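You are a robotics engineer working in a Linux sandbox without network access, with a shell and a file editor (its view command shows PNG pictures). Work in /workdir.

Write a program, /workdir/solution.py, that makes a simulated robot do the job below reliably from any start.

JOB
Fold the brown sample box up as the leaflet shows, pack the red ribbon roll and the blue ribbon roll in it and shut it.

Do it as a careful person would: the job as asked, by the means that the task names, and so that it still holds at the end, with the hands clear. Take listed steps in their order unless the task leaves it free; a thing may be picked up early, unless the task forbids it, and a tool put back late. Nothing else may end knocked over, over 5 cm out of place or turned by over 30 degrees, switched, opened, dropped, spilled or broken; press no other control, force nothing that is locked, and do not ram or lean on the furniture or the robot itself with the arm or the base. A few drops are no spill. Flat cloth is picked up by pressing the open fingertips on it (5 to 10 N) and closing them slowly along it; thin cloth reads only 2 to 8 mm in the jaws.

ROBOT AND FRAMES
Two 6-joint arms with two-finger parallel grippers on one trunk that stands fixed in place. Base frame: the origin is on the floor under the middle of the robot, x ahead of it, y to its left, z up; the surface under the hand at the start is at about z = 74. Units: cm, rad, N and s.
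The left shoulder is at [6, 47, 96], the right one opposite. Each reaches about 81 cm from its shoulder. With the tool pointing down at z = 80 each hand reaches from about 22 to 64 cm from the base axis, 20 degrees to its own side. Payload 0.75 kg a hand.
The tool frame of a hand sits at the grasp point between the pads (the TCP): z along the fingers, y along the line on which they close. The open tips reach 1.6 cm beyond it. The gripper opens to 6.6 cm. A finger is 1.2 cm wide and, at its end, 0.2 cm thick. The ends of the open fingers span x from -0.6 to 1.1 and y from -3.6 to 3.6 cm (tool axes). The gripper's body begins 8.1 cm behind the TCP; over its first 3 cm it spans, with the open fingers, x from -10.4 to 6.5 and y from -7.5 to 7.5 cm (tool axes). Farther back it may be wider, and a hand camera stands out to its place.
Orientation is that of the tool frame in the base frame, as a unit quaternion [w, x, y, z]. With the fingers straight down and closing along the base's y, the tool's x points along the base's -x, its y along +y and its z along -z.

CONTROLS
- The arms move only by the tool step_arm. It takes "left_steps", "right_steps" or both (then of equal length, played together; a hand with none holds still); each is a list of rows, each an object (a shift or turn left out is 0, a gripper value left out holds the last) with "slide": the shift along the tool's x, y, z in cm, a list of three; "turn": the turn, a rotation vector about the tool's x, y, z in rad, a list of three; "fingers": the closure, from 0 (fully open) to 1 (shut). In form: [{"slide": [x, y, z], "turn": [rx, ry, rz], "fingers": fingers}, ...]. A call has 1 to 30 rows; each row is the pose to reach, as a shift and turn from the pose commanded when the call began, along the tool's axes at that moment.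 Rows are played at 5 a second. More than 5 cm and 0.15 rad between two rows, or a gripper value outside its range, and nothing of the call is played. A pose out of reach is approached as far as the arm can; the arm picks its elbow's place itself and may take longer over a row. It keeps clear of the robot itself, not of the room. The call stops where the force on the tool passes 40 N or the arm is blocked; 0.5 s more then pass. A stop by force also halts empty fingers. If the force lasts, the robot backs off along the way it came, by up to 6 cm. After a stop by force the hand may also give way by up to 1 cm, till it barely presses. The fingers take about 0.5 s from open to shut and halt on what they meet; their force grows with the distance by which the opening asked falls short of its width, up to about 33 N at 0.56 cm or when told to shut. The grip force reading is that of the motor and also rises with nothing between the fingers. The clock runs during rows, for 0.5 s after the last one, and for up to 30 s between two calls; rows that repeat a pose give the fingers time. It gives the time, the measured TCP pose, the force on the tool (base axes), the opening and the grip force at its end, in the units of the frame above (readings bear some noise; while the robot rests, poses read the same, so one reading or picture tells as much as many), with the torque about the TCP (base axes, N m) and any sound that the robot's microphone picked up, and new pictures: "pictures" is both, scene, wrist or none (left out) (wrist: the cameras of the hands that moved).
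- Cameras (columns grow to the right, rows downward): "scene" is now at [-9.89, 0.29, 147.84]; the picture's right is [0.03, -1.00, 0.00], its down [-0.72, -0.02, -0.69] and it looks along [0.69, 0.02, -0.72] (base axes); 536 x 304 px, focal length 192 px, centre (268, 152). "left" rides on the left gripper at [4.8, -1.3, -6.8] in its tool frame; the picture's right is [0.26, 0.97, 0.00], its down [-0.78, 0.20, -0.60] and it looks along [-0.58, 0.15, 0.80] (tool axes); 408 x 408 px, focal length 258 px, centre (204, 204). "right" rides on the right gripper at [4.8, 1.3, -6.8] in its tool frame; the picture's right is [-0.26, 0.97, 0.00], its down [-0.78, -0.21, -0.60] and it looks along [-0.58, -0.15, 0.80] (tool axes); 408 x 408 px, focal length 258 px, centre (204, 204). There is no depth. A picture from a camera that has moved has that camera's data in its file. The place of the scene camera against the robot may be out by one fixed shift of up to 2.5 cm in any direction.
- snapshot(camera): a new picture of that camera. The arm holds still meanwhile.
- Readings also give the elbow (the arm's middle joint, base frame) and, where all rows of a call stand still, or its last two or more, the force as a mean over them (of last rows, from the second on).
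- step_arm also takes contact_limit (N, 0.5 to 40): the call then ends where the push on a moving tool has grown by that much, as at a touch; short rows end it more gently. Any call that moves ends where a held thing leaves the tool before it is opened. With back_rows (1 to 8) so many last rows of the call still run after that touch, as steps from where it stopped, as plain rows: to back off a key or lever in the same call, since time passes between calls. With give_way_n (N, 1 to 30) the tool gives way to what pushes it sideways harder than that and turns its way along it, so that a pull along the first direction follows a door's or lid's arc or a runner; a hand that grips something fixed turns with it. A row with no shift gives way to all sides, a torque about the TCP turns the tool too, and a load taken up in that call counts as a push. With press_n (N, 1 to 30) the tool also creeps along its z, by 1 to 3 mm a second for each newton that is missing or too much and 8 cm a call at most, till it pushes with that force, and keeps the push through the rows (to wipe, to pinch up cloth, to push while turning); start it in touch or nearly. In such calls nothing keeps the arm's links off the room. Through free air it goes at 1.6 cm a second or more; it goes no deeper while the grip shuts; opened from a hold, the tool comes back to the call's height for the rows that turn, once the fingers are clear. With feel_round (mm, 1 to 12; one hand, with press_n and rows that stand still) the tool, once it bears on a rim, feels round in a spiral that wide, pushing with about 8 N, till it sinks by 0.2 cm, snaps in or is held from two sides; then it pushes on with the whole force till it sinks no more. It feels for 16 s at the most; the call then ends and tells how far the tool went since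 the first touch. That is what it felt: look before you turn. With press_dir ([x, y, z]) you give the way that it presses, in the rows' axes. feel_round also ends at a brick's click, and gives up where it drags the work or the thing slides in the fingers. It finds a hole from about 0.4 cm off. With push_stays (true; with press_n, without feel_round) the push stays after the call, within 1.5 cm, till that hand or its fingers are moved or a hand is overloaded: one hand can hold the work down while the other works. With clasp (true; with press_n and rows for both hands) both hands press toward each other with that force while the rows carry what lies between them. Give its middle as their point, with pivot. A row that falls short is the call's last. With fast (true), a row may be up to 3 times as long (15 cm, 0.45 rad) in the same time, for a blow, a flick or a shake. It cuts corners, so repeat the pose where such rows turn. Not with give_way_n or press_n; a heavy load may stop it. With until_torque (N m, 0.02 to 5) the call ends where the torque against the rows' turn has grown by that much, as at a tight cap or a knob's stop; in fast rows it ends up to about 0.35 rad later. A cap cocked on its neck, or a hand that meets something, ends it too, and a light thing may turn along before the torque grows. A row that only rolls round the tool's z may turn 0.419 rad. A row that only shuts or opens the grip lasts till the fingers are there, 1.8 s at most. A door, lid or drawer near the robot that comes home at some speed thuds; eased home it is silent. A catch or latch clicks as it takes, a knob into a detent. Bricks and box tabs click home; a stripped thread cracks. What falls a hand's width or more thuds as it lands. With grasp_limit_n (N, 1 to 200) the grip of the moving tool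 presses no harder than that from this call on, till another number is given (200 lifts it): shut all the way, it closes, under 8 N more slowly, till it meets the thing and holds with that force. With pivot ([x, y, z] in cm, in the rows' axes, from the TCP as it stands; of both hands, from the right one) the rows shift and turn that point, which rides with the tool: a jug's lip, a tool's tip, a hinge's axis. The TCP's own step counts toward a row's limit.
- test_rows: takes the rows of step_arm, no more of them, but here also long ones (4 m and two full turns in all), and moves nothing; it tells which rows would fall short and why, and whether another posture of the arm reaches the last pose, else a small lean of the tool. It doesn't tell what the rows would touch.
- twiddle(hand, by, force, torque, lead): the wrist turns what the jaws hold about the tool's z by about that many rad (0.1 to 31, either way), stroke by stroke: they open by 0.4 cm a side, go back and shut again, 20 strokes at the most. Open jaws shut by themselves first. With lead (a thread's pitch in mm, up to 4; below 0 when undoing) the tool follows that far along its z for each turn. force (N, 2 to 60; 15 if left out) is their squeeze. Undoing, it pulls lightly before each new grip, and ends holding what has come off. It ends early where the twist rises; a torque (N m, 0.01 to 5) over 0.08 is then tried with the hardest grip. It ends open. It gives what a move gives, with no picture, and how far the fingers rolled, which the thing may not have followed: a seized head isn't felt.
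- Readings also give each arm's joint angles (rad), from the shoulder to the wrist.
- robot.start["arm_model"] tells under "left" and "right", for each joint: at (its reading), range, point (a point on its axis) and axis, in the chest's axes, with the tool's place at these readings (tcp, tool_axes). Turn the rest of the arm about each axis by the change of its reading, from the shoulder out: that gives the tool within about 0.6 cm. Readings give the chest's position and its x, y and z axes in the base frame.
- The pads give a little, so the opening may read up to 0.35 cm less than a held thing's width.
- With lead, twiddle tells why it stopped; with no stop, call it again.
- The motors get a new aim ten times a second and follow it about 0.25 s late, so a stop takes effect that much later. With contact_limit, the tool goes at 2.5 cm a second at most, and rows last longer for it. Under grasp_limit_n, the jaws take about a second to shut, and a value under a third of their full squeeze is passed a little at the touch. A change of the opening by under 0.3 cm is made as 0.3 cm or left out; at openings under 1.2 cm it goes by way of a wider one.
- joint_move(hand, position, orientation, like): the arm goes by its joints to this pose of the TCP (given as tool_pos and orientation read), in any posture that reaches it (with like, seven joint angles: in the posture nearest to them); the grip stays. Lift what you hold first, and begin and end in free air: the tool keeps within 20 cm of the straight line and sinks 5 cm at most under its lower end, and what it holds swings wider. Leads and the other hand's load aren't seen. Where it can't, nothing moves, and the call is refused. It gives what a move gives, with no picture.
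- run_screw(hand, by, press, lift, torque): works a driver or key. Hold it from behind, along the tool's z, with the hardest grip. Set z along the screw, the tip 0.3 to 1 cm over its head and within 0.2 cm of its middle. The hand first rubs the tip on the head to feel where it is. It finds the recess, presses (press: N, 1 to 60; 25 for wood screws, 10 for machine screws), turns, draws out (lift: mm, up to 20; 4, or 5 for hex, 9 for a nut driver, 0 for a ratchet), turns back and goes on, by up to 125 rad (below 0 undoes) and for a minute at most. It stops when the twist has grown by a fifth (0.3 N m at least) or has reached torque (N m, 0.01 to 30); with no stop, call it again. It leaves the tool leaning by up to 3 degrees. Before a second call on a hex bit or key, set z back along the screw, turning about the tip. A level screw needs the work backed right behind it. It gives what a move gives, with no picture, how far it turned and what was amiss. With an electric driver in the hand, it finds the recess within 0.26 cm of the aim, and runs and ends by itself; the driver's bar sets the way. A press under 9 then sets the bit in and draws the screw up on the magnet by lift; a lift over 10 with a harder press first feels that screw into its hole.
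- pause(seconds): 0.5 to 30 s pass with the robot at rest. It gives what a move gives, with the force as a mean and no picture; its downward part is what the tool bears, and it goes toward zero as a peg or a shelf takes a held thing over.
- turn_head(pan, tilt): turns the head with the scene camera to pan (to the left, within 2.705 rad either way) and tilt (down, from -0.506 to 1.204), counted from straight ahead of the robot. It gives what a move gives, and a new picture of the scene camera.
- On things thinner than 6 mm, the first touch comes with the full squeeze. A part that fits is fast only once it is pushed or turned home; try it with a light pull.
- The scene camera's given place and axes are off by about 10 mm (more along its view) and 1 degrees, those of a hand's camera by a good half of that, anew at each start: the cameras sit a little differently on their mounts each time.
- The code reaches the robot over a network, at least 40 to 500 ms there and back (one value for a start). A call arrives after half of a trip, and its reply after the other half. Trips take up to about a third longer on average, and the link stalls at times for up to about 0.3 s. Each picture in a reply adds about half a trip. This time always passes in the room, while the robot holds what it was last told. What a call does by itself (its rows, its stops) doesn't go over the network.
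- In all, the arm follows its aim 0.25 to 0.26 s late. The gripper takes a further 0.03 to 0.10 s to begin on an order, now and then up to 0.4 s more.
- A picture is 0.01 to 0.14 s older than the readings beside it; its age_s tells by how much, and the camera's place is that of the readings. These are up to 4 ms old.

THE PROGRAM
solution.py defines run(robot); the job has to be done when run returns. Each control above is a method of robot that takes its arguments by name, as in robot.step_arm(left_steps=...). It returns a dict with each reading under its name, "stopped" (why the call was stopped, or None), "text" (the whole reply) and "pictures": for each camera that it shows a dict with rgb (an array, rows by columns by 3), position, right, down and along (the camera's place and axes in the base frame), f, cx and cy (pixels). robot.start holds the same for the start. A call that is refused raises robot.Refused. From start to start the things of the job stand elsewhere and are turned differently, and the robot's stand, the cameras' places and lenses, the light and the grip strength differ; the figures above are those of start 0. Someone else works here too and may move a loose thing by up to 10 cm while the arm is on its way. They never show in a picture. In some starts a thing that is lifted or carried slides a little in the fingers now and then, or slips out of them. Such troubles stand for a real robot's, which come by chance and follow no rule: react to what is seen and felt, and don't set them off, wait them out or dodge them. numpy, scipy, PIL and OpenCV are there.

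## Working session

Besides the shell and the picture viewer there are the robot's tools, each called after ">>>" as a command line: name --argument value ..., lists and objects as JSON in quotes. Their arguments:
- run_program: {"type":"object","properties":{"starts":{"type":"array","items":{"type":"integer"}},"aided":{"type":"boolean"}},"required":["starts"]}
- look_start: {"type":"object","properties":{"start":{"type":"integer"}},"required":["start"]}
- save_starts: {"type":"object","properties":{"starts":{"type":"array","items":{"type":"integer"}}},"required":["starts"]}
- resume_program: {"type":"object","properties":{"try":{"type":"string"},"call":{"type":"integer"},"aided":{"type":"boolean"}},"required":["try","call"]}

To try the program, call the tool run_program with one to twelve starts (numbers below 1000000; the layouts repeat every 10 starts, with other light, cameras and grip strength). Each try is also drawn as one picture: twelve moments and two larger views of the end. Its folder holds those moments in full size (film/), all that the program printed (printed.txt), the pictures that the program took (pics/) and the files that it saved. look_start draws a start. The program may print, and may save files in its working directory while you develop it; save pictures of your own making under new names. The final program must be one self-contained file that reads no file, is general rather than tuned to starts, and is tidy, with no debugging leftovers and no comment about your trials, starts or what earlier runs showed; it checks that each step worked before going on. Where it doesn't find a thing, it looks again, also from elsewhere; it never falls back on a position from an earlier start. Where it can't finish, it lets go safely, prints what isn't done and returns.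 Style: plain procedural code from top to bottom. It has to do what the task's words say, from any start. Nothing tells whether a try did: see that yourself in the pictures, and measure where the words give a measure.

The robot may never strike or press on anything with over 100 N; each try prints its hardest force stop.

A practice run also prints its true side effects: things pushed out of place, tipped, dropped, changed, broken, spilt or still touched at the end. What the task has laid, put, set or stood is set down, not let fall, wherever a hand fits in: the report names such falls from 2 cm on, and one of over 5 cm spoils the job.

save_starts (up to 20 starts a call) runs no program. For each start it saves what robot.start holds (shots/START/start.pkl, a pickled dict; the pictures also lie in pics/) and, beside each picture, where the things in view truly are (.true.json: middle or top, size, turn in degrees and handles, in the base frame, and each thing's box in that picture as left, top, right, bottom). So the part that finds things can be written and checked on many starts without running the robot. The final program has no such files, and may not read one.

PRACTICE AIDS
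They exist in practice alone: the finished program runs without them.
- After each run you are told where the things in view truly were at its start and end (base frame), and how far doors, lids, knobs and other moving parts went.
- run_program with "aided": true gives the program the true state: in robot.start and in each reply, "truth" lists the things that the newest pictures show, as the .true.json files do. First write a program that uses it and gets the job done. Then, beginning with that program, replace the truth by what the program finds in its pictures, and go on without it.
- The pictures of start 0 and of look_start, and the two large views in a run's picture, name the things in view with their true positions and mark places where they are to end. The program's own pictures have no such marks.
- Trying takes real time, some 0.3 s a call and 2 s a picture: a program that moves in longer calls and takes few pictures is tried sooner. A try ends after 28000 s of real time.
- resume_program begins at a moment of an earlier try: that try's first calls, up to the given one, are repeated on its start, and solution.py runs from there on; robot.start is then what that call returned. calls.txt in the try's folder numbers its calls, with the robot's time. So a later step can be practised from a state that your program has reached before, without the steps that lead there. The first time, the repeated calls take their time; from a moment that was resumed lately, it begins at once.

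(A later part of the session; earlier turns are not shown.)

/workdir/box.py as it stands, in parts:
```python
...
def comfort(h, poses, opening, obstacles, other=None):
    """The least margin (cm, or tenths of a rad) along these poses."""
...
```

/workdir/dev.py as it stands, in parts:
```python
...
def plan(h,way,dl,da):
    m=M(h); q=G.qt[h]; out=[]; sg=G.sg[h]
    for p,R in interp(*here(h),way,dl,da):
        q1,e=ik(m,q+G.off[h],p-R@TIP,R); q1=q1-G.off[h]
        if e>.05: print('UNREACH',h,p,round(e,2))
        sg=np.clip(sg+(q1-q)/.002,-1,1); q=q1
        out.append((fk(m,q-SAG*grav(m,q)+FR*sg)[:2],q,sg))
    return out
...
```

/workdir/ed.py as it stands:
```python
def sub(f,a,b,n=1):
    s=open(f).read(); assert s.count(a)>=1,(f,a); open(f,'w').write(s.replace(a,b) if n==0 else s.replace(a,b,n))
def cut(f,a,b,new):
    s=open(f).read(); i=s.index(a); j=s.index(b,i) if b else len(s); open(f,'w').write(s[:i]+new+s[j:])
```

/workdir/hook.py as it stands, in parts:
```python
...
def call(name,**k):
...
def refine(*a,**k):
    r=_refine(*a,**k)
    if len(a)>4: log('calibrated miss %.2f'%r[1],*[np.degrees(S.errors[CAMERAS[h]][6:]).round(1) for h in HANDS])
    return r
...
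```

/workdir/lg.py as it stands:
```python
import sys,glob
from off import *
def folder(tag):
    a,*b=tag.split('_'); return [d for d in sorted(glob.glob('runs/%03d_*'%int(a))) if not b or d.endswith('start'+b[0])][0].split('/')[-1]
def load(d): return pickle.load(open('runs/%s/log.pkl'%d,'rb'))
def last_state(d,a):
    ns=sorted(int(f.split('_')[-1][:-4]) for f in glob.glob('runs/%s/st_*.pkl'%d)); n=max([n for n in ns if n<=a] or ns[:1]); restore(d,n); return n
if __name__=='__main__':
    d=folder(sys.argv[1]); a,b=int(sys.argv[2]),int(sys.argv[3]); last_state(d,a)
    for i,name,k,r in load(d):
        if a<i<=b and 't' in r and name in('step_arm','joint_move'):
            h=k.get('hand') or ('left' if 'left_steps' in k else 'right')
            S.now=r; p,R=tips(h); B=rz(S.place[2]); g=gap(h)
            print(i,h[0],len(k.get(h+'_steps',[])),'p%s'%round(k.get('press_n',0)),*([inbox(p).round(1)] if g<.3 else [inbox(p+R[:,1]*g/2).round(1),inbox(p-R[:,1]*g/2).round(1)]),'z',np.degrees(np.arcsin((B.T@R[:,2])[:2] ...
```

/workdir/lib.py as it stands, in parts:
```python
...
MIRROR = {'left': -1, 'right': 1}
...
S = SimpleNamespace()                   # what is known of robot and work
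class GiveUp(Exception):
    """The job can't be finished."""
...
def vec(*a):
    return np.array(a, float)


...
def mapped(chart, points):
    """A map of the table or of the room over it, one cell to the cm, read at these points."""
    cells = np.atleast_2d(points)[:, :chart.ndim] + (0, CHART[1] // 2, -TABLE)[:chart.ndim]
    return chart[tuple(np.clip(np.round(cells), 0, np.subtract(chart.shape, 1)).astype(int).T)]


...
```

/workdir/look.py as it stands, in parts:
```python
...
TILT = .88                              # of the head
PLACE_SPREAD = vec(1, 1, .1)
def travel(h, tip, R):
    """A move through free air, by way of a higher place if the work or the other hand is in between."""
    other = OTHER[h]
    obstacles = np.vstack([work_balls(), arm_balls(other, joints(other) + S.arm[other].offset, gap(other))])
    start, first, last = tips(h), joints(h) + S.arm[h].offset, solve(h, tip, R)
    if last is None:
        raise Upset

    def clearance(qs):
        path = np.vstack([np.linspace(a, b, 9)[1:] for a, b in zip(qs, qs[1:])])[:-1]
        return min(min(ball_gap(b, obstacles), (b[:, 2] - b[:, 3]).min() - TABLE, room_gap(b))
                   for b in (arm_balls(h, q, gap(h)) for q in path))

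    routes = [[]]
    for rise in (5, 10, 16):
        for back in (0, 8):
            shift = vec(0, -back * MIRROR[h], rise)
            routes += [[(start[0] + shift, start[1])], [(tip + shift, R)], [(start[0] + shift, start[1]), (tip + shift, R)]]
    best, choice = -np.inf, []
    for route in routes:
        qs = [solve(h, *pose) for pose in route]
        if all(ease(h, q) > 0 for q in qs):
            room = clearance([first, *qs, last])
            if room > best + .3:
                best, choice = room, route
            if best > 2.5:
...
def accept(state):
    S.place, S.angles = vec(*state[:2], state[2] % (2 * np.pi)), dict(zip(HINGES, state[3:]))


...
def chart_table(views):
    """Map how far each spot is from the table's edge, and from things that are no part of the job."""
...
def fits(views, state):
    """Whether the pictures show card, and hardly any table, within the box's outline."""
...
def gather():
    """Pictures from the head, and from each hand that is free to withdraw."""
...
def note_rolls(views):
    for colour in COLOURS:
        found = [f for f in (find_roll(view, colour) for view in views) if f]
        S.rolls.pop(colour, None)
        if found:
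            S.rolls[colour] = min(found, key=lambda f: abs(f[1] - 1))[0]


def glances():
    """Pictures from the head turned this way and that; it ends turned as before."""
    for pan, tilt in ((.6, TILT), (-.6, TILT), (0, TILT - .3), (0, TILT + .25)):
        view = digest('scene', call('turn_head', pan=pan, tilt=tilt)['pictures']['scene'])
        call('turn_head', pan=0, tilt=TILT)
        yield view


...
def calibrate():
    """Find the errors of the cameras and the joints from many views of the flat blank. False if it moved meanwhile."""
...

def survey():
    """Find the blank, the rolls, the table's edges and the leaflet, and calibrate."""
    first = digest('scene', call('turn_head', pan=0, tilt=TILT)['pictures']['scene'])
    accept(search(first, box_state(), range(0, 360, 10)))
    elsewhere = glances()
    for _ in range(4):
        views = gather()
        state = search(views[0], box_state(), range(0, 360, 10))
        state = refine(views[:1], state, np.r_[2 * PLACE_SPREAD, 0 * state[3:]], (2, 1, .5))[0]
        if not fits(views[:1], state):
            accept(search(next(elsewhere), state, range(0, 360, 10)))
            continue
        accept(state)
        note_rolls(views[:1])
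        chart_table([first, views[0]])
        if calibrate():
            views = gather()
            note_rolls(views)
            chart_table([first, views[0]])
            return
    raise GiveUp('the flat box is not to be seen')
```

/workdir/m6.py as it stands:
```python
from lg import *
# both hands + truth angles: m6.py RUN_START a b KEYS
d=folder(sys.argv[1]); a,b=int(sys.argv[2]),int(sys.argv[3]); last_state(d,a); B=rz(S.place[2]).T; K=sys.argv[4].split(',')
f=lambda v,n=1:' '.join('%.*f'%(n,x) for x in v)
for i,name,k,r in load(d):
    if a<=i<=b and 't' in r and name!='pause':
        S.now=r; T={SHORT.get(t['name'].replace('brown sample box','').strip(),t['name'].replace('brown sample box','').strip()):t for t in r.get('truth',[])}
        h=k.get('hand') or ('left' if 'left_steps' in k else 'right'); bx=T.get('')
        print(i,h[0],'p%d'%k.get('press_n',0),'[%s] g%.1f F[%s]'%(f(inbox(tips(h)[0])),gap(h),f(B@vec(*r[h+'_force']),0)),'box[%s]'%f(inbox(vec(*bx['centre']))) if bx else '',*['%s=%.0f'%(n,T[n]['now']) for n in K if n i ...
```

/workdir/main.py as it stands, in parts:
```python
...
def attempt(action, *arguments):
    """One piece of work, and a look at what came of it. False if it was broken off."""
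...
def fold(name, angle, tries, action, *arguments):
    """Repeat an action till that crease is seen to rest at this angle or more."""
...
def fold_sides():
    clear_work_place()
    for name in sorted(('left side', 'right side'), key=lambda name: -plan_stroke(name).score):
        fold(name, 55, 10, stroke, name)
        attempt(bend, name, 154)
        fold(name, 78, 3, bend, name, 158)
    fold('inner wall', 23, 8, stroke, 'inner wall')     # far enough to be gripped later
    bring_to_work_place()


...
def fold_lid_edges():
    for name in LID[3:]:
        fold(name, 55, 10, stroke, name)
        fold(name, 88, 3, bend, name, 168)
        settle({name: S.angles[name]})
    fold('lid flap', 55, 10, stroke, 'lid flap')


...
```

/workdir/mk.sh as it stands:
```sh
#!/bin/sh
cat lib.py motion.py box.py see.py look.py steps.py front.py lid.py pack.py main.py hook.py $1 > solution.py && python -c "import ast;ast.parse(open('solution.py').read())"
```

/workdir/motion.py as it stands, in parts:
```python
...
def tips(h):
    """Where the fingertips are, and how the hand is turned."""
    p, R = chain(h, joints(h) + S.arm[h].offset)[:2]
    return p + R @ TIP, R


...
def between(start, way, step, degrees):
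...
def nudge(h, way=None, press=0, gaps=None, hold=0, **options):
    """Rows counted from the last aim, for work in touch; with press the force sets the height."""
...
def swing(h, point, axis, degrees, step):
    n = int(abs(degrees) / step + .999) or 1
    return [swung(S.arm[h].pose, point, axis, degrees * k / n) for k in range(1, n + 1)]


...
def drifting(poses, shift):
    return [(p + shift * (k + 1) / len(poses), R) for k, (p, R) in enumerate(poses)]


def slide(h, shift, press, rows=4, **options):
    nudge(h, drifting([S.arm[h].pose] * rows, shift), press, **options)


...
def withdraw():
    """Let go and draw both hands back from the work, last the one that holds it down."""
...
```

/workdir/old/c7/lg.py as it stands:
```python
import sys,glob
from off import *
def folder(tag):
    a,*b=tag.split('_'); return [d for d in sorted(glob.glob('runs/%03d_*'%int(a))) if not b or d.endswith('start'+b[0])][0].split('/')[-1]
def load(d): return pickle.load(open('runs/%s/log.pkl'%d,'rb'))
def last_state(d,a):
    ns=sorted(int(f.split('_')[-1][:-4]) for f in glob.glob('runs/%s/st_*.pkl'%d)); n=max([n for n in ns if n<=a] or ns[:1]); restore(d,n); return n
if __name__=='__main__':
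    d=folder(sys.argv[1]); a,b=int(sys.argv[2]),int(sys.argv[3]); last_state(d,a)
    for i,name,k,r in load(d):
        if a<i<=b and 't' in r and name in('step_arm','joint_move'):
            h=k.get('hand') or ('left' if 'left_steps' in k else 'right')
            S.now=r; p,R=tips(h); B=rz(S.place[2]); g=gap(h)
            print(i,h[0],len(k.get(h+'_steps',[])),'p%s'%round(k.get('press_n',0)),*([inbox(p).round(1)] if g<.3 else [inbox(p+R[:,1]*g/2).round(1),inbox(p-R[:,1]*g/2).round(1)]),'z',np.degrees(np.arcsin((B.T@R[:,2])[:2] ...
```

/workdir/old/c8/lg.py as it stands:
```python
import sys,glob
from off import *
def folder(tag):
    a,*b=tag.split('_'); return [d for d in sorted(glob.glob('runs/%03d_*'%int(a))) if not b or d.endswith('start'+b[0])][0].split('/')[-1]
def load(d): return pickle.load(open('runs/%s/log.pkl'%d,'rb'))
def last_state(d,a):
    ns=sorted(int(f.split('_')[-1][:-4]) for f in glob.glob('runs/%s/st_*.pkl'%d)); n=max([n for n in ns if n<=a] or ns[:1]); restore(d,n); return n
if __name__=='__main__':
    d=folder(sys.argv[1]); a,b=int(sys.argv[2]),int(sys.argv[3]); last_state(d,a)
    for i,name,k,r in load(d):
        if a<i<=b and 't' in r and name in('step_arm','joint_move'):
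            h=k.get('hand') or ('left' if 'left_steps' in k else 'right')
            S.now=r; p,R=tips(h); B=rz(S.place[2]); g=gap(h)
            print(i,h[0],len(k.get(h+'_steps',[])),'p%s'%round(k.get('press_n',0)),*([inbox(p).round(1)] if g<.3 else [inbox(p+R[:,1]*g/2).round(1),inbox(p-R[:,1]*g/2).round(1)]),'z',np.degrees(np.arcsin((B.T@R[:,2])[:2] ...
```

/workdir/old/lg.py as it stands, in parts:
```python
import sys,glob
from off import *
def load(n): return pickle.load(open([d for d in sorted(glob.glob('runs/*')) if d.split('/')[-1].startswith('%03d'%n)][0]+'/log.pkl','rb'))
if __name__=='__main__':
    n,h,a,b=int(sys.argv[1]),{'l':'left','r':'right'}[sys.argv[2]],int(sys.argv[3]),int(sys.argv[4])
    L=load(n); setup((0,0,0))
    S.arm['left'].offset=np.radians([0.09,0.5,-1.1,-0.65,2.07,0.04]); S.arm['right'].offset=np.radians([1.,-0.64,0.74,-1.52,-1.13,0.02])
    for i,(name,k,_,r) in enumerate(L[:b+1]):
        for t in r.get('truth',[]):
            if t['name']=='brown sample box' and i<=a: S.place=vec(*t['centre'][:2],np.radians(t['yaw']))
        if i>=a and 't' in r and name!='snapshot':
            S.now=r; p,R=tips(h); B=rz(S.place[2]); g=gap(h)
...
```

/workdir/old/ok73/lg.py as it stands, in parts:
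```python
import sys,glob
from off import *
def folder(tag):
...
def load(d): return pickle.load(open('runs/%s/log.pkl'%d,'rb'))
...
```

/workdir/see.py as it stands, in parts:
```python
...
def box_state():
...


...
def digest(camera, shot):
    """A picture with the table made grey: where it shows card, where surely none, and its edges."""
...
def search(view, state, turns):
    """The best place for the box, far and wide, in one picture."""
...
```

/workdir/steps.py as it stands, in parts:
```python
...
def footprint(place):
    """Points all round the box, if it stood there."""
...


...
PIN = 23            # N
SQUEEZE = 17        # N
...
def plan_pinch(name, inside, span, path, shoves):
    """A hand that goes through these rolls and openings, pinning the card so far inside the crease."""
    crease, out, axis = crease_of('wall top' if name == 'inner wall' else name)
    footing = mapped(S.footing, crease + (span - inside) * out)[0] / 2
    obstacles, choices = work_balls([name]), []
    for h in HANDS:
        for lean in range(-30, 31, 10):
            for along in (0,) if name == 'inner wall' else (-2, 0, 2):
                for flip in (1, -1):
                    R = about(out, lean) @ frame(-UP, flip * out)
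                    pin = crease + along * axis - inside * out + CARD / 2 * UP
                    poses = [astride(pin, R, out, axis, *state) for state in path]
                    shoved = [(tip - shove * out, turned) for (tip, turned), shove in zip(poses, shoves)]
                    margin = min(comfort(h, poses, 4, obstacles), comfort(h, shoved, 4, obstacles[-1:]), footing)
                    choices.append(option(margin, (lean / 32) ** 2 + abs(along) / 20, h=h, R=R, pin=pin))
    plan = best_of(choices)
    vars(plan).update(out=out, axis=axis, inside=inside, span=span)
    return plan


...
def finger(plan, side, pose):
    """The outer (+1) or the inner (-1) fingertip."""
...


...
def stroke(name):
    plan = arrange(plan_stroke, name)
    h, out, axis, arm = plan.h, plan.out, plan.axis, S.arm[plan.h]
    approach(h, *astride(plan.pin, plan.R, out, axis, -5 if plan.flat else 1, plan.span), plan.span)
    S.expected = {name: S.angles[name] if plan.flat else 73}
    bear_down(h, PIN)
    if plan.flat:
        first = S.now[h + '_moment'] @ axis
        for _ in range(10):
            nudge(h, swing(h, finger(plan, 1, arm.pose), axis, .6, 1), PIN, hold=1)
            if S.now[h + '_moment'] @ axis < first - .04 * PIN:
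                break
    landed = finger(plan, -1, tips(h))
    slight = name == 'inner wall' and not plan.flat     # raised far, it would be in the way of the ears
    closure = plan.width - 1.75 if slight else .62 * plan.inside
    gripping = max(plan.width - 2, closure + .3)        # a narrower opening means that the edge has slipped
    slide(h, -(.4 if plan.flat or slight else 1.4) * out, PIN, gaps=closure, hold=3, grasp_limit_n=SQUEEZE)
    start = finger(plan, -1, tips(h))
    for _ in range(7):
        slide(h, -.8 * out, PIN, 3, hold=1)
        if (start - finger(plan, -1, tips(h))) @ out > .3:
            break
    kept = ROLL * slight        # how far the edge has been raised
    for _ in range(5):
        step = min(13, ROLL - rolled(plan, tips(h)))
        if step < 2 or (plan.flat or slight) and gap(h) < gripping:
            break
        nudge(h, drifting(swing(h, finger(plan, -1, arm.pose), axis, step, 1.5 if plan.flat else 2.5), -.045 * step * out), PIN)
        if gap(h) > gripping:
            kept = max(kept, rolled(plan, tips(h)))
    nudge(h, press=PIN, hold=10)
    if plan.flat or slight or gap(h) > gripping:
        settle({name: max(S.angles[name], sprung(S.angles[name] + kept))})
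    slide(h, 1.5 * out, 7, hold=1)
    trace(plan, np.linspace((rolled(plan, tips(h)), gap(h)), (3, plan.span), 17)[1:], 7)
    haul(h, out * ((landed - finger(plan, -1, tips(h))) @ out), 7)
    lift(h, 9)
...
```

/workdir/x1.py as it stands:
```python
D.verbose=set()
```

```bash
cd /workdir && cat front.py
```

```text
# ---------------------------------------------------------------- work with one hand holding the floor down

FRONT = 'front wall', 'wall top', 'inner wall'
ENDS = {1: 'back', -1: 'front'}


def finger_points(sides):
    """The edges of the fingers on these sides (+1, -1) of the tool's y, from the middle of the pad's end."""
    return np.array([(x, y * (.21 + .43 * d), -d) for d in np.arange(0, 6.1, .5)
                     for x in (-.49 - .36 * d, .49 + .22 * d) for y in (0, *sides)])


def girth(R, normal, along, extent, sides=(1, -1)):
    """How far the fingers stand out from their tip towards a panel that reaches so far along them."""
    points = finger_points(sides) @ R.T
    return (points[points @ along <= extent] @ normal).max()


def spot(name, angles, x, y, z=CARD / 2):
    """A point of a panel, given on the flat blank, and the panel's axes, with these creases changed."""
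    R, p = panel_frames(S.place, {**S.angles, **dict(angles)})[name]
    return p + R @ vec(x, y, z), R


def plan_hold(h, end):
    """Shut fingers on the floor, leaning away from the end of the box that is worked on."""
    point, obstacles, choices = at(0, -4.5 * end, CARD), work_balls(), []
    for side in range(-60, 61, 20):
        for lean, R in leanings(h, point, (20, 32), range(0, 360, 30), side):
            margin = comfort(h, [(point, R)], 0, obstacles)
            if margin > 0:
                balls = arm_balls(h, solve(h, point, R), 0)
                into = ((balls[:, :3] - at(0, 0)) @ way(0, end) + balls[:, 3]).max()
                choices.append(option(min(margin, 1), max(into + 3, 0) / 8 + lean / 400, h=h, pose=(point, R), balls=balls))
    return best_of(choices)


def plan_end(end):
    """The hold that leaves the other hand most room for all that is to be done at that end."""
    choices = []
    for h in HANDS:
        hold = plan_hold(h, end)
        hold.score, jobs = hold.margin, [(plan_ear, side, end) for side in SIDES if S.angles[ear_name(side, end)] < 60]
        for planner, *arguments in jobs + [(plan_break,), (plan_front,)] * (end < 0):
            if hold.margin > -1:
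                depend(hold, planner(hold, *arguments))
        choices.append(hold)
    return best_of(choices)


def held(planner, *arguments):
    """Have one hand hold the floor down as this planner has it, unless it does so already."""
    if S.hold is None or S.hold.kind != (planner, arguments):
        if S.hold:
            let_up()
            look()
        hold = arrange(planner, *arguments)
        approach(hold.h, *hold.pose, 0)
        bear_down(hold.h, PIN)
        nudge(hold.h, press=PIN, hold=2, push_stays=True)
        hold.kind, S.hold, S.busy = (planner, arguments), hold, {hold.h}
        look()
        if S.hold is None:
            raise Upset
    return S.hold


def let_up():
    if S.hold:
        h, S.hold = S.hold.h, None
        home = unit((S.arm[h].shoulder - tips(h)[0]) * (1, 1, 0))
        slide(h, -.05 * (PIN - 6) * home, 6, 3, hold=1)
        lift(h, 9)
        S.busy = set()


def push_along(plan, back):
    """Come down at the first pose, go through the others, ease off to one of them and rise."""
    h = feasible(plan).h
    approach(h, *plan.poses[0], plan.gaps[0], stop=0)
    for k in range(1, len(plan.poses)):
        if strive(h, *plan.poses[k], plan.gaps[k], 3 if k == len(plan.poses) - 1 else 1, 2) > 1.8:
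            break
    for k in range(k - 1, back - 1 if k > back else -1, -1):
        follow(h, [plan.poses[k]], .8, gaps=plan.gaps[k])
    follow(h, [(plan.poses[k][0] + 9 * UP, plan.poses[k][1])], 1.5)


# ---------------------------------------------------------------- the ears

def ear_name(side, end):
    return '%s %s ear' % (SIDES[side], ENDS[end])


def plan_ear(hold, side, end):
    """One pad pushes the ear round, low down: pushed high up, the side would tip in and ground it."""
    name = ear_name(side, end)
    h, obstacles, choices = OTHER[hold.h], work_balls(), []
    angles = np.linspace(S.angles[name], 156 if end > 0 else 168, 9)
    spots = [spot(name, {name: angle}, 8.9 * side, 12.2 * end) for angle in angles]
    for lean in (15, 25, 35):
        for first, last in ((14, -22), (14, -8), (6, -22), (6, -8), (0, -15)):
            for flip in (1, -1):
                poses, gaps, high = [], [], 0
                for k, (point, panel) in enumerate(spots):
                    tilt = np.interp(angles[k], (30, 130), (first, last))
                    R = about(way(-end, 0), lean) @ about(way(0, side), tilt) @ frame(-UP, way(side * flip, 0))
                    normal, along = panel[:, 2], side * panel[:, 0]
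                    off = girth(R, normal, along, 3.5, [flip])
                    high = max(high, (off - girth(R, normal, along, .8, [flip])) * (1 if angles[k] < 60 else .4))
                    opening = np.interp(angles[k], (75, 115), (3, 0))
                    finger = point - normal * (off + CARD / 2 + 1.2 * (k == 0))
                    finger[2] = max(finger[2], TABLE + 1.1)
                    poses.append((finger - flip * R[:, 1] * opening / 2, R))
                    gaps.append(opening)
                choices.append(option(comfort(h, poses[::2], 2, obstacles, hold.balls), high + lean / 400,
                                      h=h, poses=poses, gaps=gaps, back=np.abs(angles - 72).argmin()))
    return best_of(choices)


def fold_ear(side, end):
    plan = plan_ear(held(plan_end, end), side, end)
    S.expected = {ear_name(side, end): 82}
    push_along(plan, plan.back)


# ---------------------------------------------------------------- the front wall

# Front wall, wall top and inner wall as they go over, with the hand's lean and opening.
ROLL_OVER = [(80, 0, 52, -45, 6), (90, 5, 60, -42, 6.5), (90, 15, 80, -36, 6.5), (90, 35, 90, -28, 5.6),
             (90, 55, 95, -18, 4), (90, 70, 98, -8, 2.2), (90, 85, 95, 0, 1.2)]


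def plan_break(hold):
    """Take the inner wall by its faces and lift the front wall by it. On the way back the inner wall is creased:
    left straight, it would shove the ears inward and land on them."""
    h, obstacles, choices = OTHER[hold.h], work_balls(FRONT), []
    first = S.angles['front wall']
    states = [(first, 0, max(40 - first, S.angles['inner wall'])), (max(first, 20), 0, 36), (max(first, 42), 0, 22),
              (65, 0, 10), (86, 0, -4), (56, 0, 32), (37, 6, 62)]
    spots = [spot('inner wall', zip(FRONT, state), 0, -16.3) for state in states]
    for tilt in range(-20, 31, 10):
        for flip in (1, -1):
            poses = [(point, about(way(0, 1), tilt) @ frame(R[:, 1], flip * R[:, 2])) for point, R in spots]
            choices.append(option(comfort(h, poses, 3, obstacles, hold.balls), (tilt / 60) ** 2, h=h, poses=poses))
    return best_of(choices)


def raise_front():
    plan = feasible(plan_break(held(plan_end, -1)))
    h, (tip, R) = plan.h, plan.poses[0]
    arrive(h, tip - 8 * R[:, 2] + 2 * UP, R)
    S.expected = {'front wall': 36, 'inner wall': 33}
    follow(h, [(tip - 4 * R[:, 2], R), (tip, R)], 1.2, gaps=4.5)
    nudge(h, gaps=0, hold=4, grasp_limit_n=200)
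    for pose in plan.poses[1:-2]:
        strive(h, *pose, 0, 2, 2.5)
    tip, R = plan.poses[-1]
    follow(h, plan.poses[-2:], 1, hold=3)
    nudge(h, gaps=5, hold=2)
    follow(h, [(tip - 4 * R[:, 2], R), (tip - 8 * R[:, 2] + 2 * UP, R)], 1.5)


def plan_seat(h, other):
    """Shut fingers laid across the top of the front wall from inside the box."""
    obstacles, choices = work_balls(FRONT), []
    for x in (-4, -2.5, 2.5, 4):
        for swing_by in (-30, -15, 0, 15, 30):
            for lean in (62, 67):
                for turn in (0, 180):
                    R = about(UP, swing_by) @ about(way(-1, 0), lean) @ frame(-UP, about(UP, turn) @ way(0, 1))
                    under = finger_points((1, -1)) @ R.T
                    under = under[np.abs(under @ way(0, 1) - 1.5) < .5]
                    tip = at(x, -7.6, 5.6) - 1.5 * way(0, 1) - under[:, 2].min() * UP
                    margin = comfort(h, [(tip, R), (tip + 4 * UP, R)], 0, obstacles, other)
                    choices.append(option(margin, abs(swing_by) / 100 + abs(lean - 67) / 30, h=h, pose=(tip, R)))
    return best_of(choices)


def plan_front(hold):
    """One finger pushes the inner wall up, over and down; the other comes down outside the front wall."""
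    h, now = OTHER[hold.h], vec(*(S.angles[name] for name in FRONT), -45, 0)
    path = [np.r_[np.maximum(state[:3], np.minimum(now[:3], (0, 55, 70))), state[3:]] for state in ROLL_OVER]
    path = [now, now, (now + path[0]) / 2] + path
    points = [spot('inner wall', zip(FRONT, state), 0, -16.4 if k < 3 else -16.9, -2.5 if k == 0 else -.2)[0]
              for k, state in enumerate(path)]
    obstacles, choices = work_balls(FRONT), []
    inward, axis = way(0, 1), way(-1, 0)
    for flip in (1, -1):
        rolls, seats = [], []
        for tilt in range(-20, 31, 10):
            R = about(inward, tilt) @ frame(-UP, flip * inward)
            poses = [astride(point, R, -inward, axis, *state[3:]) for point, state in zip(points, path)]
            rolls.append(option(comfort(h, poses, 2, obstacles, hold.balls), (tilt / 90) ** 2,
                                h=h, poses=poses, gaps=[state[4] for state in path]))
        for x, tilt in ((3, 28), (3, 18), (-3, -12), (-3, -22)):
            pose = at(x, -7.75, 2.3), about(inward, tilt) @ frame(-UP, flip * inward)
            clasp = option(comfort(h, [pose], 1.5, obstacles, hold.balls))
            if clasp.margin > 0:
                seats.append(plan_seat(hold.h, arm_balls(h, solve(h, *pose), 1.5)))
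                seats[-1].clasp = pose
                depend(seats[-1], clasp)
        plan = best_of(rolls)
        plan.seat = depend(plan, best_of(seats))
        choices.append(plan)
    return best_of(choices)


def press_ridge(h, tip, R):
    strive(h, tip + .9 * UP, R, 0, 2, 1.5)
    for force in (5, 12, 19, 26, 26):
        slide(h, (tip - tips(h)[0]) * (1.3, 1.3, 0) + .25 * way(0, 1) * (force > 5), force, 3, hold=2 + 3 * (force == 5))


def ease_off(h):
    slide(h, -.5 * way(0, 1), 5, 3, hold=2)
    lift(h, 1.2)


def roll_over():
    """Roll the inner wall over. Its top is creased with the jaws loose, then the tabs are pressed into their slots."""
    plan = feasible(plan_front(held(plan_end, -1)))
    jaws, h, (tip, R), clasp = plan.h, plan.seat.h, plan.seat.pose, plan.seat.clasp
    approach(jaws, *plan.poses[0], 0, stop=0)
    S.expected, S.clicks = dict(zip(FRONT, (90, 88, 92))), 0
    for pose, opening in zip(plan.poses[1:], plan.gaps[1:]):
        if strive(jaws, *pose, opening, 2, 2, grasp_limit_n=200) > 1.2:     # it has jammed
            raise Upset
    follow(jaws, [clasp], 1, 4, 1.7)
    if strive(jaws, *clasp, 1.7, 3, 2) > 1.5:
        raise Upset
    let_up()
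    goto(h, tip + 6 * UP, R)
    S.busy = {h}
    press_ridge(h, tip, R)
    for _ in range(3):
        ease_off(h)
        nudge(jaws, gaps=0, hold=4, grasp_limit_n=200)
        if gap(jaws) < .5:      # the wall isn't between them
            raise Upset
        nudge(jaws, gaps=0, hold=3, grasp_limit_n=5)
        ridge = tip + way(0, 1) * ((tips(jaws)[0] - at(0, -7.8)) @ way(0, 1))
        press_ridge(h, ridge, R)
        if S.clicks >= 2:
            break
    nudge(jaws, gaps=3, hold=2)
    slide(h, (ridge - tips(h)[0]) * (1.3, 1.3, 0) + .25 * way(0, 1), 26, 3, hold=6)
    follow(jaws, [(clasp[0] - 9 * clasp[1][:, 2], clasp[1])], 1.5)
    ease_off(h)
    follow(h, [(ridge + 7 * UP, R)])
    S.busy = set()
```

```bash
cd /workdir && cat lid.py; cat m7.py; python3 m7.py 77 2>&1 | cut -c1-220
```

```text
# ---------------------------------------------------------------- back wall and lid

LID = 'back wall', 'lid', 'lid flap', 'left lid wing', 'right lid wing'
AJAR = 62           # the lid's crease while the flap is pushed in
TUCKED = 104        # the flap's crease while its edge passes the front wall
EASED = 25          # the flap is bent back so far, so that it springs against the inner wall and holds the lid shut
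# The upper fingertip's way behind the lid (y, z) with the hand's lean; the lower one comes up against the back wall.
CLOSING = (11.2, 11.3, 68), (8.6, 10.3, 70), (7.1, 10.4, 70), (6, 10.4, 70), (4.7, 9.6, 58), (3.55, 8.45, 46)
TUCKING = (42, 25), (52, 35), (AJAR - 2, 50), (AJAR, 65), (AJAR, 80), (AJAR, 93)        # creases of lid and flap
PRESSING = (7.6, 34, 3.2), (7.4, 22, 3.4), (7.4, 22, 5.2), (6.3, 25, 5.2), (5.3, 25, 5.2)     # height, pitch, opening


def plan_tray_hold(h):
    """Shut fingers on the floor of the finished tray, leaning out over its front wall."""
    obstacles, choices = work_balls(), []
    for point in (at(0, y, CARD) for y in (1.5, 3)):
        for lean in (15, 22, 29, 36):
            for swing_by in (-50, -25, 0, 25, 50):
                for turn in (0, 90, 180, 270):
                    R = about(UP, swing_by) @ about(way(1, 0), lean) @ frame(-UP, about(UP, turn) @ way(0, 1))
                    margin = comfort(h, [(point, R)], 0, obstacles)
                    if margin > 0:
                        balls = arm_balls(h, solve(h, point, R), 0)
                        margin = min(margin, 1, 2 * ball_gap(balls[balls[:, 3] > 1.2], obstacles))
                        ahead, above = (balls[:, :3] - at(0, 8.15)) @ way(0, -1), balls[:, 2] - TABLE - 5
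                        far = np.hypot(ahead, above)
                        slope = np.degrees(np.arctan2(above, ahead) + np.arcsin(np.minimum(balls[:, 3] / far, 1)))
                        free = 164 - slope[far < 18 + balls[:, 3]].max()
                        choices.append(option(margin, h=h, pose=(point, R), balls=balls))
                        choices[-1].score += min(free, 130) / 20
    return best_of(choices)


def plan_lift(hold):
    """Take the flap by its faces and lead it up till the back wall stands, then halfway back."""
    h, obstacles, choices = OTHER[hold.h], work_balls(LID), []
    now = [S.angles[name] for name in LID[:3]]
    states = [*np.linspace(now, (92, 0, EASED), 9), (64, 6, 40), (36, 12, 52)]
    spots = [spot('lid flap', zip(LID, state), 0, 30.3) for state in states]
    for x in (-2, 0, 2):
        for tilt in (-30, -15, 0, 15, 30):
            for flip in (1, -1):
                poses = [(point + way(x, 0), about(R[:, 2], tilt) @ frame(-R[:, 1], flip * R[:, 2])) for point, R in spots]
                margin = comfort(h, poses, 2, obstacles, hold.balls)
                choices.append(option(margin, (tilt / 60) ** 2 + abs(x) / 10, h=h, poses=poses))
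    return best_of(choices)


def plan_push(h, other, now):
    """One finger lifts the lid upright, then the other stands the back wall up, and only then the lid is tipped
    forward: if it came down before, its wings would land on the back ears."""
    obstacles, choices = work_balls(LID), []
    states = [now - (4, 6)] + [state for state in np.linspace(now, (50, 30), 3)[1:] if sum(now) < 75]
    fingers = [(spot('lid', zip(LID, state), 0, 24.3 if sum(state) < 85 else 20.5, -.15)[0], 63) for state in states]
    fingers += [(at(0, y, z), lean) for y, z, lean in CLOSING if y < in_box(fingers[-1][0])[1] or y < 7]
    gaps = [np.clip((finger[2] - TABLE - 2) / .9, 0, FULL_GAP) for finger, _ in fingers]
    for tilt in (-30, -15, 0, 15, 30):
        for flip in (1, -1):
            poses = []
            for (finger, lean), opening in zip(fingers, gaps):
                R = about(way(-1, 0), lean) @ about(way(0, 1), tilt) @ frame(-UP, way(0, flip))
                poses.append((finger + flip * R[:, 1] * opening / 2, R))
            margin = comfort(h, [(poses[0][0] + way(0, 7, 8), poses[0][1])] + poses, FULL_GAP, obstacles, other)
            choices.append(option(margin, (tilt / 60) ** 2, h=h, poses=poses, gaps=gaps))
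    return best_of(choices)


def plan_backstop(h):
    """Open fingers that stand against the front wall."""
    obstacles, choices = work_balls(LID), []
    for lean in (32, 40, 48):
        for flip in (1, -1):
            R = about(way(1, 0), lean) @ frame(-UP, way(flip, 0))
            pose = at(0, -8.35, 4.3) - .49 * R[:, 0] * np.sign(R[2, 0]), R
            choices.append(option(comfort(h, [pose], 5, obstacles), abs(lean - 40) / 40 + .3 * (R[2, 0] < 0), h=h, pose=pose))
    return best_of(choices)


def tuck_pose(plan, lid, flap, shift=0.):
    """Pose and opening with one fingertip on the flap and the other on the lid."""
    state = list(zip(LID, (88, lid, flap)))
    lower, upper = spot('lid flap', state, 0, 31.1, -.05)[0], spot('lid', state, 0, 26.1, -.05)[0]
    opening = np.linalg.norm(upper - lower)
    pitch = np.clip(np.degrees(np.arcsin((upper - lower)[2] / opening)), plan.least_pitch, 47)
    return *astride(lower + way(0, shift), plan.R, way(0, 1), way(1, 0), pitch, opening), opening


def press_pose(plan, height, pitch, opening, shift=0.):
    """Pose and opening with one fingertip on the lid and the other outside the front wall."""
    return *astride(at(0, shift - 4.7, height), plan.R, way(0, -1), way(1, 0), pitch, opening), opening


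def plan_tuck(h, other):
    obstacles, choices = work_balls(LID), []
    for tilt in (-30, -15, 0, 15, 30):
        for flip in (1, -1):
            for pitch in (8, 20):
                grip = SimpleNamespace(R=about(way(0, 1), tilt) @ frame(-UP, way(0, flip)), least_pitch=pitch)
                poses = [tuck_pose(grip, *state)[:2] for state in TUCKING[::2] + ((AJAR, TUCKED), (80, TUCKED))]
                poses = [(poses[0][0] + UP, poses[0][1]), *poses[1:], press_pose(grip, *PRESSING[-1])[:2]]
                margin = comfort(h, poses, 4, obstacles, other)
                choices.append(option(margin, (tilt / 50) ** 2 + pitch / 80, **vars(grip)))
    return best_of(choices)


def lid_state():
    return vec(S.angles['back wall'], S.angles['lid'])


def plan_shut(now, hands=HANDS):
    """One of these hands works at the front of the box, the other behind it."""
    choices = [plan_backstop(h) for h in hands]
    for h, stop in zip(hands, choices):
        if stop.margin > -1:
            stop.close = depend(stop, plan_push(OTHER[h], arm_balls(h, solve(h, *stop.pose), 5), now))
        if stop.margin > -1:
            rear = arm_balls(OTHER[h], solve(OTHER[h], *stop.close.poses[-1]), FULL_GAP)
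            stop.tuck = depend(stop, plan_tuck(h, rear))
    return best_of(choices)


def plan_lid():
    """A hold for raising the back wall, at a place where the lid can later be shut too."""
    choices = []
    for h in HANDS:
        hold = plan_tray_hold(h)
        hold.score = 2 * hold.margin
        if hold.margin > 0:
            depend(hold, plan_lift(hold))
            depend(hold, plan_shut(vec(27, 17), [h]))
        choices.append(hold)
    return best_of(choices)


def lift_lid():
    plan = feasible(plan_lift(held(plan_lid)))
    h, (tip, R) = plan.h, plan.poses[0]
    arrive(h, tip - 9 * R[:, 2], R)
    S.expected = {'back wall': 27, 'lid': 16, 'lid flap': 48}
    follow(h, [(tip - 4 * R[:, 2], R), (tip, R)], 1.5, gaps=4.5)
    nudge(h, gaps=0, hold=4, grasp_limit_n=200)
    for pose in plan.poses[1:-2]:
        strive(h, *pose, 0, 1, 1.5)
    follow(h, plan.poses[-2:], 1.5)
    nudge(h, gaps=FULL_GAP, hold=2)
    tip, R = plan.poses[-1]
    follow(h, [(tip - 7 * R[:, 2], R)], 1.5)


def push_lid(plan):
    h, (tip, R) = plan.h, plan.poses[0]
    arrive(h, tip + way(0, 7, 8), R)
    follow(h, [(tip + way(0, 4.5), R), (tip, R)], 1.5, gaps=plan.gaps[0])
    for k in range(1, len(plan.poses)):
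        if strive(h, *plan.poses[k], plan.gaps[k], 2, 1.5) > 1.3:       # it has jammed
            follow(h, plan.poses[k - 1::-1], 1.5)
            raise Upset


def tuck_lid():
    """One hand closes the lid most of the way and backs the box. The other pushes the flap in with one finger
    while its second finger brings the lid down."""
    plan = arrange(plan_shut, lid_state())
    h, rear, (tip, R) = plan.h, plan.close.h, plan.pose
    arrive(h, tip + way(0, -3, 9), R)
    follow(h, [(tip + way(0, -2), R), (tip, R)], 1.5, gaps=5)
    S.busy, S.expected = {h}, {'back wall': 88, 'lid': 90, 'lid flap': 88}
    push_lid(plan.close)
    S.busy = {rear}
    follow(h, [(tip + way(0, -3), R), (tip + way(0, -7, 4), R)], 1.5)

    def slack():
        """The rear finger tells how far the box has shifted."""
        point, turned = tips(rear)
        return (point - at(0, 8.3)) @ way(0, 1) + abs(turned[:, 1] @ way(0, 1)) * gap(rear) / 2

    def tuck(lid, flap, further=0.):
        """How far the hand ends above its aim."""
        point, turned, opening = tuck_pose(plan.tuck, lid, flap, slack() + further)
        strive(h, point, turned, opening, 3, 3)
        if gap(h) > opening + .7:       # the flap's edge has slipped in between the jaws
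            raise Upset
        return (tips(h)[0] - point)[2]

    tip, R, width = tuck_pose(plan.tuck, *TUCKING[0])
    follow(h, [(tip + way(0, -11, 2), R), (tip + UP, R)], 1.5, gaps=width)
    for state in TUCKING:
        tuck(*state)
    for further in (0, .35, .7, 1.05):
        if [tuck(lid, TUCKED, further) for lid in (AJAR + 4, 73, 80)][-1] < .6:
            break
    else:
        raise Upset
    for state in PRESSING:
        tip, R, width = press_pose(plan.tuck, *state, slack())
        strive(h, tip, R, width, 2, 1.5)
    follow(h, [(tip - 4 * R[:, 2], R), (tip + way(0, -4, 10), R)], 1)
    tip, R = tips(rear)
    follow(rear, [(tip + way(0, 2, 3), R), (tip + way(0, 6, 9), R)], 1)
    S.busy = set()


def plan_press():
    point, obstacles, choices = at(0, -4.4, 5), work_balls(LID), []
    for h in HANDS:
        for lean, R in leanings(h, point, (0, 15, 30)):
            choices.append(option(comfort(h, [(point + 9 * UP, R), (point, R)], 0, obstacles), lean / 60, h=h, pose=(point, R)))
    return best_of(choices)


def press_lid():
    """Press the lid down level with the walls, let go, and give it time to spring open if it will."""
    plan = feasible(plan_press())
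    h, (tip, R) = plan.h, plan.pose
    approach(h, tip, R, 0, stop=4)
    S.expected = {'back wall': 88, 'lid': 93, 'lid flap': 86}
    for height in (2.5, 1.2, 0):
        strive(h, tip + height * UP, R, 0, 2, 2)
    if tips(h)[0][2] > tip[2] + .5:
        raise Upset
    follow(h, [(tip + 3 * UP, R), (tip + 9 * UP, R)], 1)
    call('pause', seconds=8)
from lg import *
# roll_over summary: m7.py RUN
import re
for d in sorted(glob.glob('runs/%03d_*'%int(sys.argv[1]))):
    dd=d.split('/')[-1]; txt=open(d+'/dev.txt').read(); L=load(dd)
    for m in re.finditer(r'(\d+) roll_over',txt):
        n=int(m[1]); last={}; rows=[]
        for i,name,k,r in L:
            for t in r.get('truth',[]):
                if 'now' in t: last[SHORT.get(t['name'].replace('brown sample box','').strip())]=t['now']
            if i>n and name=='step_arm' and k.get('grasp_limit_n')==200 and len(rows)<16 and not (rows and i>rows[-1][0]+2):
                h='left' if 'left_steps' in k else 'right'
                rows.append((i,dict(last),r[h+'_force'][2],r[h+'_finger_gap'],r.get('stopped')))
        f=lambda s:' '.join('%s%.0f'%(k,s.get(k,-1)) for k in ('LS','RS','LFE','RFE','FW','WT','IW'))
        w=max(rows,key=lambda x:x[2]); a=[x for x in rows if x[3]<5.8 and x[1]['FW']>85]
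        print(dd[-2:],n,'|',f(rows[0][1]),'|',f(a[0][1]) if a else '','| maxF %.0f'%w[2],'end',' '.join('%s%.0f'%(k,rows[-1][1][k]) for k in('WT','IW')),'STOP' if rows[-1][4] and 'left the' not in rows[-1][4] else '')
40 682 | LS81 RS79 LFE82 RFE85 FW34 WT-0 IW20 | LS78 RS79 LFE117 RFE112 FW94 WT31 IW53 | maxF 27 end WT33 IW53 
40 744 | LS81 RS79 LFE82 RFE85 FW50 WT15 IW29 | LS81 RS81 LFE93 RFE93 FW91 WT23 IW87 | maxF 13 end WT56 IW120 
41 609 | LS82 RS83 LFE85 RFE86 FW38 WT1 IW24 | LS82 RS82 LFE95 RFE96 FW91 WT28 IW77 | maxF 11 end WT54 IW121 
42 544 | LS82 RS83 LFE82 RFE85 FW36 WT1 IW26 | LS81 RS82 LFE98 RFE101 FW92 WT16 IW83 | maxF 18 end WT55 IW121 
43 521 | LS82 RS84 LFE85 RFE84 FW39 WT1 IW24 | LS81 RS83 LFE97 RFE101 FW92 WT28 IW72 | maxF 13 end WT47 IW117 
44 558 | LS86 RS83 LFE83 RFE85 FW36 WT1 IW26 | LS84 RS82 LFE91 RFE92 FW91 WT17 IW97 | maxF 13 end WT48 IW122 
45 564 | LS81 RS82 LFE83 RFE85 FW36 WT1 IW27 | LS80 RS81 LFE100 RFE104 FW92 WT18 IW77 | maxF 20 end WT18 IW80 
45 627 | LS81 RS82 LFE83 RFE86 FW48 WT6 IW45 | LS81 RS82 LFE92 RFE92 FW91 WT14 IW95 | maxF 17 end WT54 IW120 
46 656 | LS82 RS83 LFE82 RFE87 FW35 WT0 IW23 | LS80 RS82 LFE100 RFE104 FW92 WT28 IW66 | maxF 19 end WT25 IW74 
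46 721 | LS82 RS83 LFE82 RFE87 FW50 WT11 IW42 | LS83 RS83 LFE89 RFE89 FW86 WT24 IW91 | maxF 9 end WT54 IW120 
48 554 | LS83 RS85 LFE84 RFE83 FW36 WT1 IW26 | LS82 RS83 LFE94 RFE95 FW91 WT26 IW84 | maxF 9 end WT53 IW121 
49 583 | LS83 RS83 LFE88 RFE87 FW39 WT1 IW24 | LS83 RS82 LFE98 RFE97 FW91 WT29 IW76 | maxF 11 end WT52 IW122 
```

```bash
cd /workdir && grep -n -A3 "raise_front" runs/077_start4[0256]/dev.txt | cut -c1-200; for t in 42 45; do a=$(grep raise_front runs/077_start$t/dev.txt | head -1 | cut -d' ' -f1); python3 m6.py 77_$t $((a+8)) $((a+22)) FW,WT,IW; done
```

```text
runs/077_start40/dev.txt:66:630 raise_front
runs/077_start40/dev.txt:67:641 UPSET in raise_front ['raise_front:1539', 'follow:268', 'command:206']
runs/077_start40/dev.txt-68-641 withdraw
runs/077_start40/dev.txt-69-652 look t956 (39.7 -5.8 182) e(-0.0 -0.3 -0) FW=34/32 IW=15/20 cpu3
runs/077_start40/dev.txt-70-656 look t961 (39.7 -5.7 182) e(-0.0 -0.2 -0) IW=14/20 cpu2
--
runs/077_start42/dev.txt:43:492 raise_front
runs/077_start42/dev.txt-44-509 look t783 (40.1 -0.1 181) e(-0.2 1.0 2) RBE=73/79 FW=39/38 cpu1
runs/077_start42/dev.txt-45-518 look t794 (39.7 -0.6 181) e(-0.1 1.0 2) RBE=77/79 cpu1
runs/077_start42/dev.txt-46-518 erect 1
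--
runs/077_start45/dev.txt:54:513 raise_front
runs/077_start45/dev.txt-55-529 look t792 (40.1 -1.7 180) e(0.2 -0.5 -0) FW=38/38 cpu1
runs/077_start45/dev.txt-56-538 look t802 (39.8 -2.2 180) e(0.3 -0.5 -0) cpu1
runs/077_start45/dev.txt-57-538 erect 1
--
runs/077_start46/dev.txt:60:604 raise_front
runs/077_start46/dev.txt:61:615 UPSET in raise_front ['raise_front:1539', 'follow:268', 'command:206']
runs/077_start46/dev.txt-62-615 withdraw
runs/077_start46/dev.txt-63-626 look t956 (41.1 -5.3 177) e(-0.1 -0.1 1) RBE=77/78 FW=36/36 IW=20/23 cpu3
runs/077_start46/dev.txt-64-630 look t961 (41.1 -5.3 177) e(-0.1 -0.1 1) cpu2
500 l p0 [0.0 -11.4 7.7] g0.2 F[8 -10 3] box[-0.0 1.0 0.1] FW=60 WT=-0 IW=17  
501 l p0 [-0.0 -9.2 8.4] g0.2 F[9 -11 2] box[-0.0 1.0 0.1] FW=81 WT=-4 IW=7  
502 l p0 [-0.0 -11.8 6.3] g0.2 F[6 -7 3] box[-0.0 1.0 0.1] FW=37 WT=11 IW=56  
503 l p0 [-0.1 -12.0 6.1] g5.0 F[5 -6 2] box[-0.0 1.0 0.1] FW=40 WT=1 IW=27  
504 l p0 [0.1 -10.0 15.6] g5.0 F[3 -4 -3] box[-0.0 1.0 0.1] FW=38 WT=1 IW=26  
505 l p0 [7.3 -31.1 23.0] g5.0 F[-5 -0 -1] box[-0.0 1.0 0.1] FW=38 WT=1  
506 l p0 [7.4 -31.1 22.9] g6.6 F[-6 -2 -2] box[-0.1 1.0 0.1] FW=38 WT=1  
510 r p6 [0.0 4.4 0.6] g0.0 F[4 3 10] box[-0.1 1.0 0.1] FW=38 WT=1  
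511 r p0 [0.9 5.4 6.7] g0.0 F[1 1 -4] box[0.4 1.5 0.1] FW=37 WT=1 IW=26  
512 r p0 [1.0 5.4 6.7] g0.0 F[0 0 -4] box[0.4 1.5 0.1] FW=37 WT=1 IW=26  
513 r p0 [7.2 35.8 25.1] g0.0 F[-6 0 0] box[0.4 1.5 0.1] FW=37 WT=1 IW=26  
514 r p0 [7.2 35.8 25.1] g6.5 F[0 1 -1] box[0.4 1.5 0.1] FW=37 WT=1 IW=26  
521 l p0 [-0.1 -9.4 8.2] g0.2 F[10 -11 0] box[0.3 -0.6 0.1] FW=81 WT=-3 IW=6  
522 l p0 [-0.1 -11.9 6.3] g0.2 F[7 -9 2] box[0.3 -0.6 0.1] FW=40 WT=9 IW=56  
523 l p0 [-0.1 -11.9 6.2] g5.0 F[3 -7 2] box[0.3 -0.6 0.1] FW=41 WT=1 IW=28  
524 l p0 [0.0 -10.0 15.4] g5.0 F[9 -11 -3] box[0.3 -0.6 0.1] FW=38 WT=1 IW=27  
525 l p0 [7.6 -32.6 23.0] g5.0 F[-6 -0 -1] box[0.3 -0.6 0.1] FW=38 WT=1  
526 l p0 [7.6 -32.7 23.0] g6.6 F[-5 0 -0] box[0.3 -0.6 0.1] FW=38 WT=1  
530 r p6 [0.2 4.5 0.5] g0.0 F[2 2 9] box[0.3 -0.6 0.1] FW=38 WT=1  
531 r p0 [1.0 6.1 6.7] g0.0 F[-0 -0 -5] box[0.7 -0.0 0.1] FW=37 WT=1  
532 r p0 [1.1 6.3 6.5] g0.0 F[-8 -5 -3] box[0.7 -0.0 0.1] FW=37 WT=1  
533 r p0 [6.8 34.3 25.0] g0.0 F[-6 0 -0] box[0.7 -0.0 0.1] FW=37 WT=1 IW=27  
534 r p0 [7.0 34.2 25.1] g6.6 F[-3 1 -1] box[0.7 -0.0 0.1] FW=37 WT=1 IW=27  
```

```bash
cd /workdir && cat > e2.py <<'E'
from ed import *
sub('steps.py','''    if plan.flat:
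        first = S.now[h + '_moment'] @ axis
        for _ in range(10):
''','''    if plan.flat:       # roll till the inner fingertip takes the load; past the table's edge it has it from the start
        first = S.now[h + '_moment'] @ axis
        for _ in range(10 if first > -.03 * PIN else 4):
''')
sub('steps.py','''    slide(h, -(.4 if plan.flat or slight else 1.4) * out, PIN, gaps=closure, hold=3, grasp_limit_n=SQUEEZE)
    start = finger(plan, -1, tips(h))
    for _ in range(7):
        slide(h, -.8 * out, PIN, 3, hold=1)
''','''    squeeze = 9 if plan.flat else SQUEEZE               # the full squeeze at once would pull the pin over the crease
    slide(h, -(.4 if plan.flat or slight else 1.4) * out, PIN, gaps=closure, hold=3, grasp_limit_n=squeeze)
    start = finger(plan, -1, tips(h))
    for k in range(7):
        slide(h, -.8 * out, PIN, 3, hold=1, grasp_limit_n=min(squeeze + 3 * k, SQUEEZE))
''')
sub('steps.py','''        nudge(h, drifting(swing(h, finger(plan, -1, arm.pose), axis, step, 1.5 if plan.flat else 2.5), -.045 * step * out), PIN)
''','''        arc = swing(h, finger(plan, -1, arm.pose), axis, step, 1.5 if plan.flat else 2.5)
        nudge(h, drifting(arc, -.045 * step * out), PIN, grasp_limit_n=SQUEEZE)
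''')
sub('steps.py','''    footing = mapped(S.footing, crease + (span - inside) * out)[0] / 2
''','''    footing = mapped(S.footing, crease + (span - inside) * out)[0] / 2
    leeway = max(mapped(S.elbow_room, footprint(S.place) - 2 * out).min() - 1, .3)      # the box gives as it is worked on
''')
sub('steps.py',"comfort(h, shoved, 4, obstacles[-1:]), footing)","comfort(h, shoved, 4, obstacles[-1:]), footing, leeway)")
sub('front.py',"(56, 0, 32), (37, 6, 62)]","(56, 0, 32), (30, 8, 74)]")
sub('main.py',"fold(name, 55, 10, stroke, name)\n        attempt(bend","fold(name, 55, 14, stroke, name)\n        attempt(bend")
sub('main.py',"fold(name, 55, 10, stroke, name)\n        fold(name, 88","fold(name, 55, 14, stroke, name)\n        fold(name, 88")
sub('main.py',"fold('lid flap', 55, 10,","fold('lid flap', 55, 14,")
sub('look.py',"np.linspace(a, b, 9)[1:] for a, b in zip(qs, qs[1:])","np.linspace(a, b, 13)[1:] for a, b in zip(qs, qs[1:])")
sub('look.py','''        for back in (0, 8):
            shift = vec(0, -back * MIRROR[h], rise)
''','''        for shift in vec(0, 0, rise), vec(0, -8 * MIRROR[h], rise), vec(-8, 0, rise):
''')
sub('look.py','''    """A move through free air, by way of a higher place if the work or the other hand is in between."""''','''    """A move through free air, by way of a higher place if anything is in between."""''')
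cut('look.py',"def survey():","    raise GiveUp('the flat box is not to be seen')",'''def survey():
    """Find the blank, the rolls, the table's edges and the leaflet, and calibrate."""
    first = digest('scene', call('turn_head', pan=0, tilt=TILT)['pictures']['scene'])
    accept(search(first, box_state(), range(0, 360, 10)))
    elsewhere = glances()
    for _ in range(4):
        try:
            views = gather()
            state = search(views[0], box_state(), range(0, 360, 10))
            state = refine(views[:1], state, np.r_[2 * PLACE_SPREAD, 0 * state[3:]], (2, 1, .5))[0]
            if not fits(views[:1], state):
                accept(search(next(elsewhere), state, range(0, 360, 10)))
                continue
            accept(state)
            note_rolls(views[:1])
            chart_table([first, views[0]])
            if calibrate():
                views = gather()
                note_rolls(views)
                chart_table([first, views[0]])
                return
        except Upset:
            withdraw()
''')
E
python3 e2.py && ./mk.sh x1.py && (timeout 560 python3 mock.py 0 6 7 8 2>&1 | tail; grep -h "score\|UPSET\|BAD\|BIG" /tmp/mock{0,6,7,8}.txt | cut -c1-150)
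```

```text
0 ok t1317 calls 728 cpu 25
6 ok t1252 calls 694 cpu 12
7 ok t1252 calls 689 cpu 16
8 ok t1233 calls 679 cpu 14
190   score 0.1 margin 0.1 left
216   score 0.1 margin 0.1 left
288   score 0.6 margin 0.6 right
331   score 0.6 margin 0.6 left
340 UPSET in raise_front ['raise_front:1548', 'follow:269', 'command:207']
399 UPSET in roll_over ['g:2164', 'roll_over:1627']
163   score 0.1 margin 0.1 right
189   score 0.1 margin 0.1 right
313 UPSET in raise_front ['raise_front:1548', 'follow:269', 'command:207']
372 UPSET in roll_over ['g:2164', 'roll_over:1627']
363 UPSET in roll_over ['g:2164', 'roll_over:1627']
295 UPSET in raise_front ['raise_front:1548', 'follow:269', 'command:207']
353 UPSET in roll_over ['g:2164', 'roll_over:1627']
```

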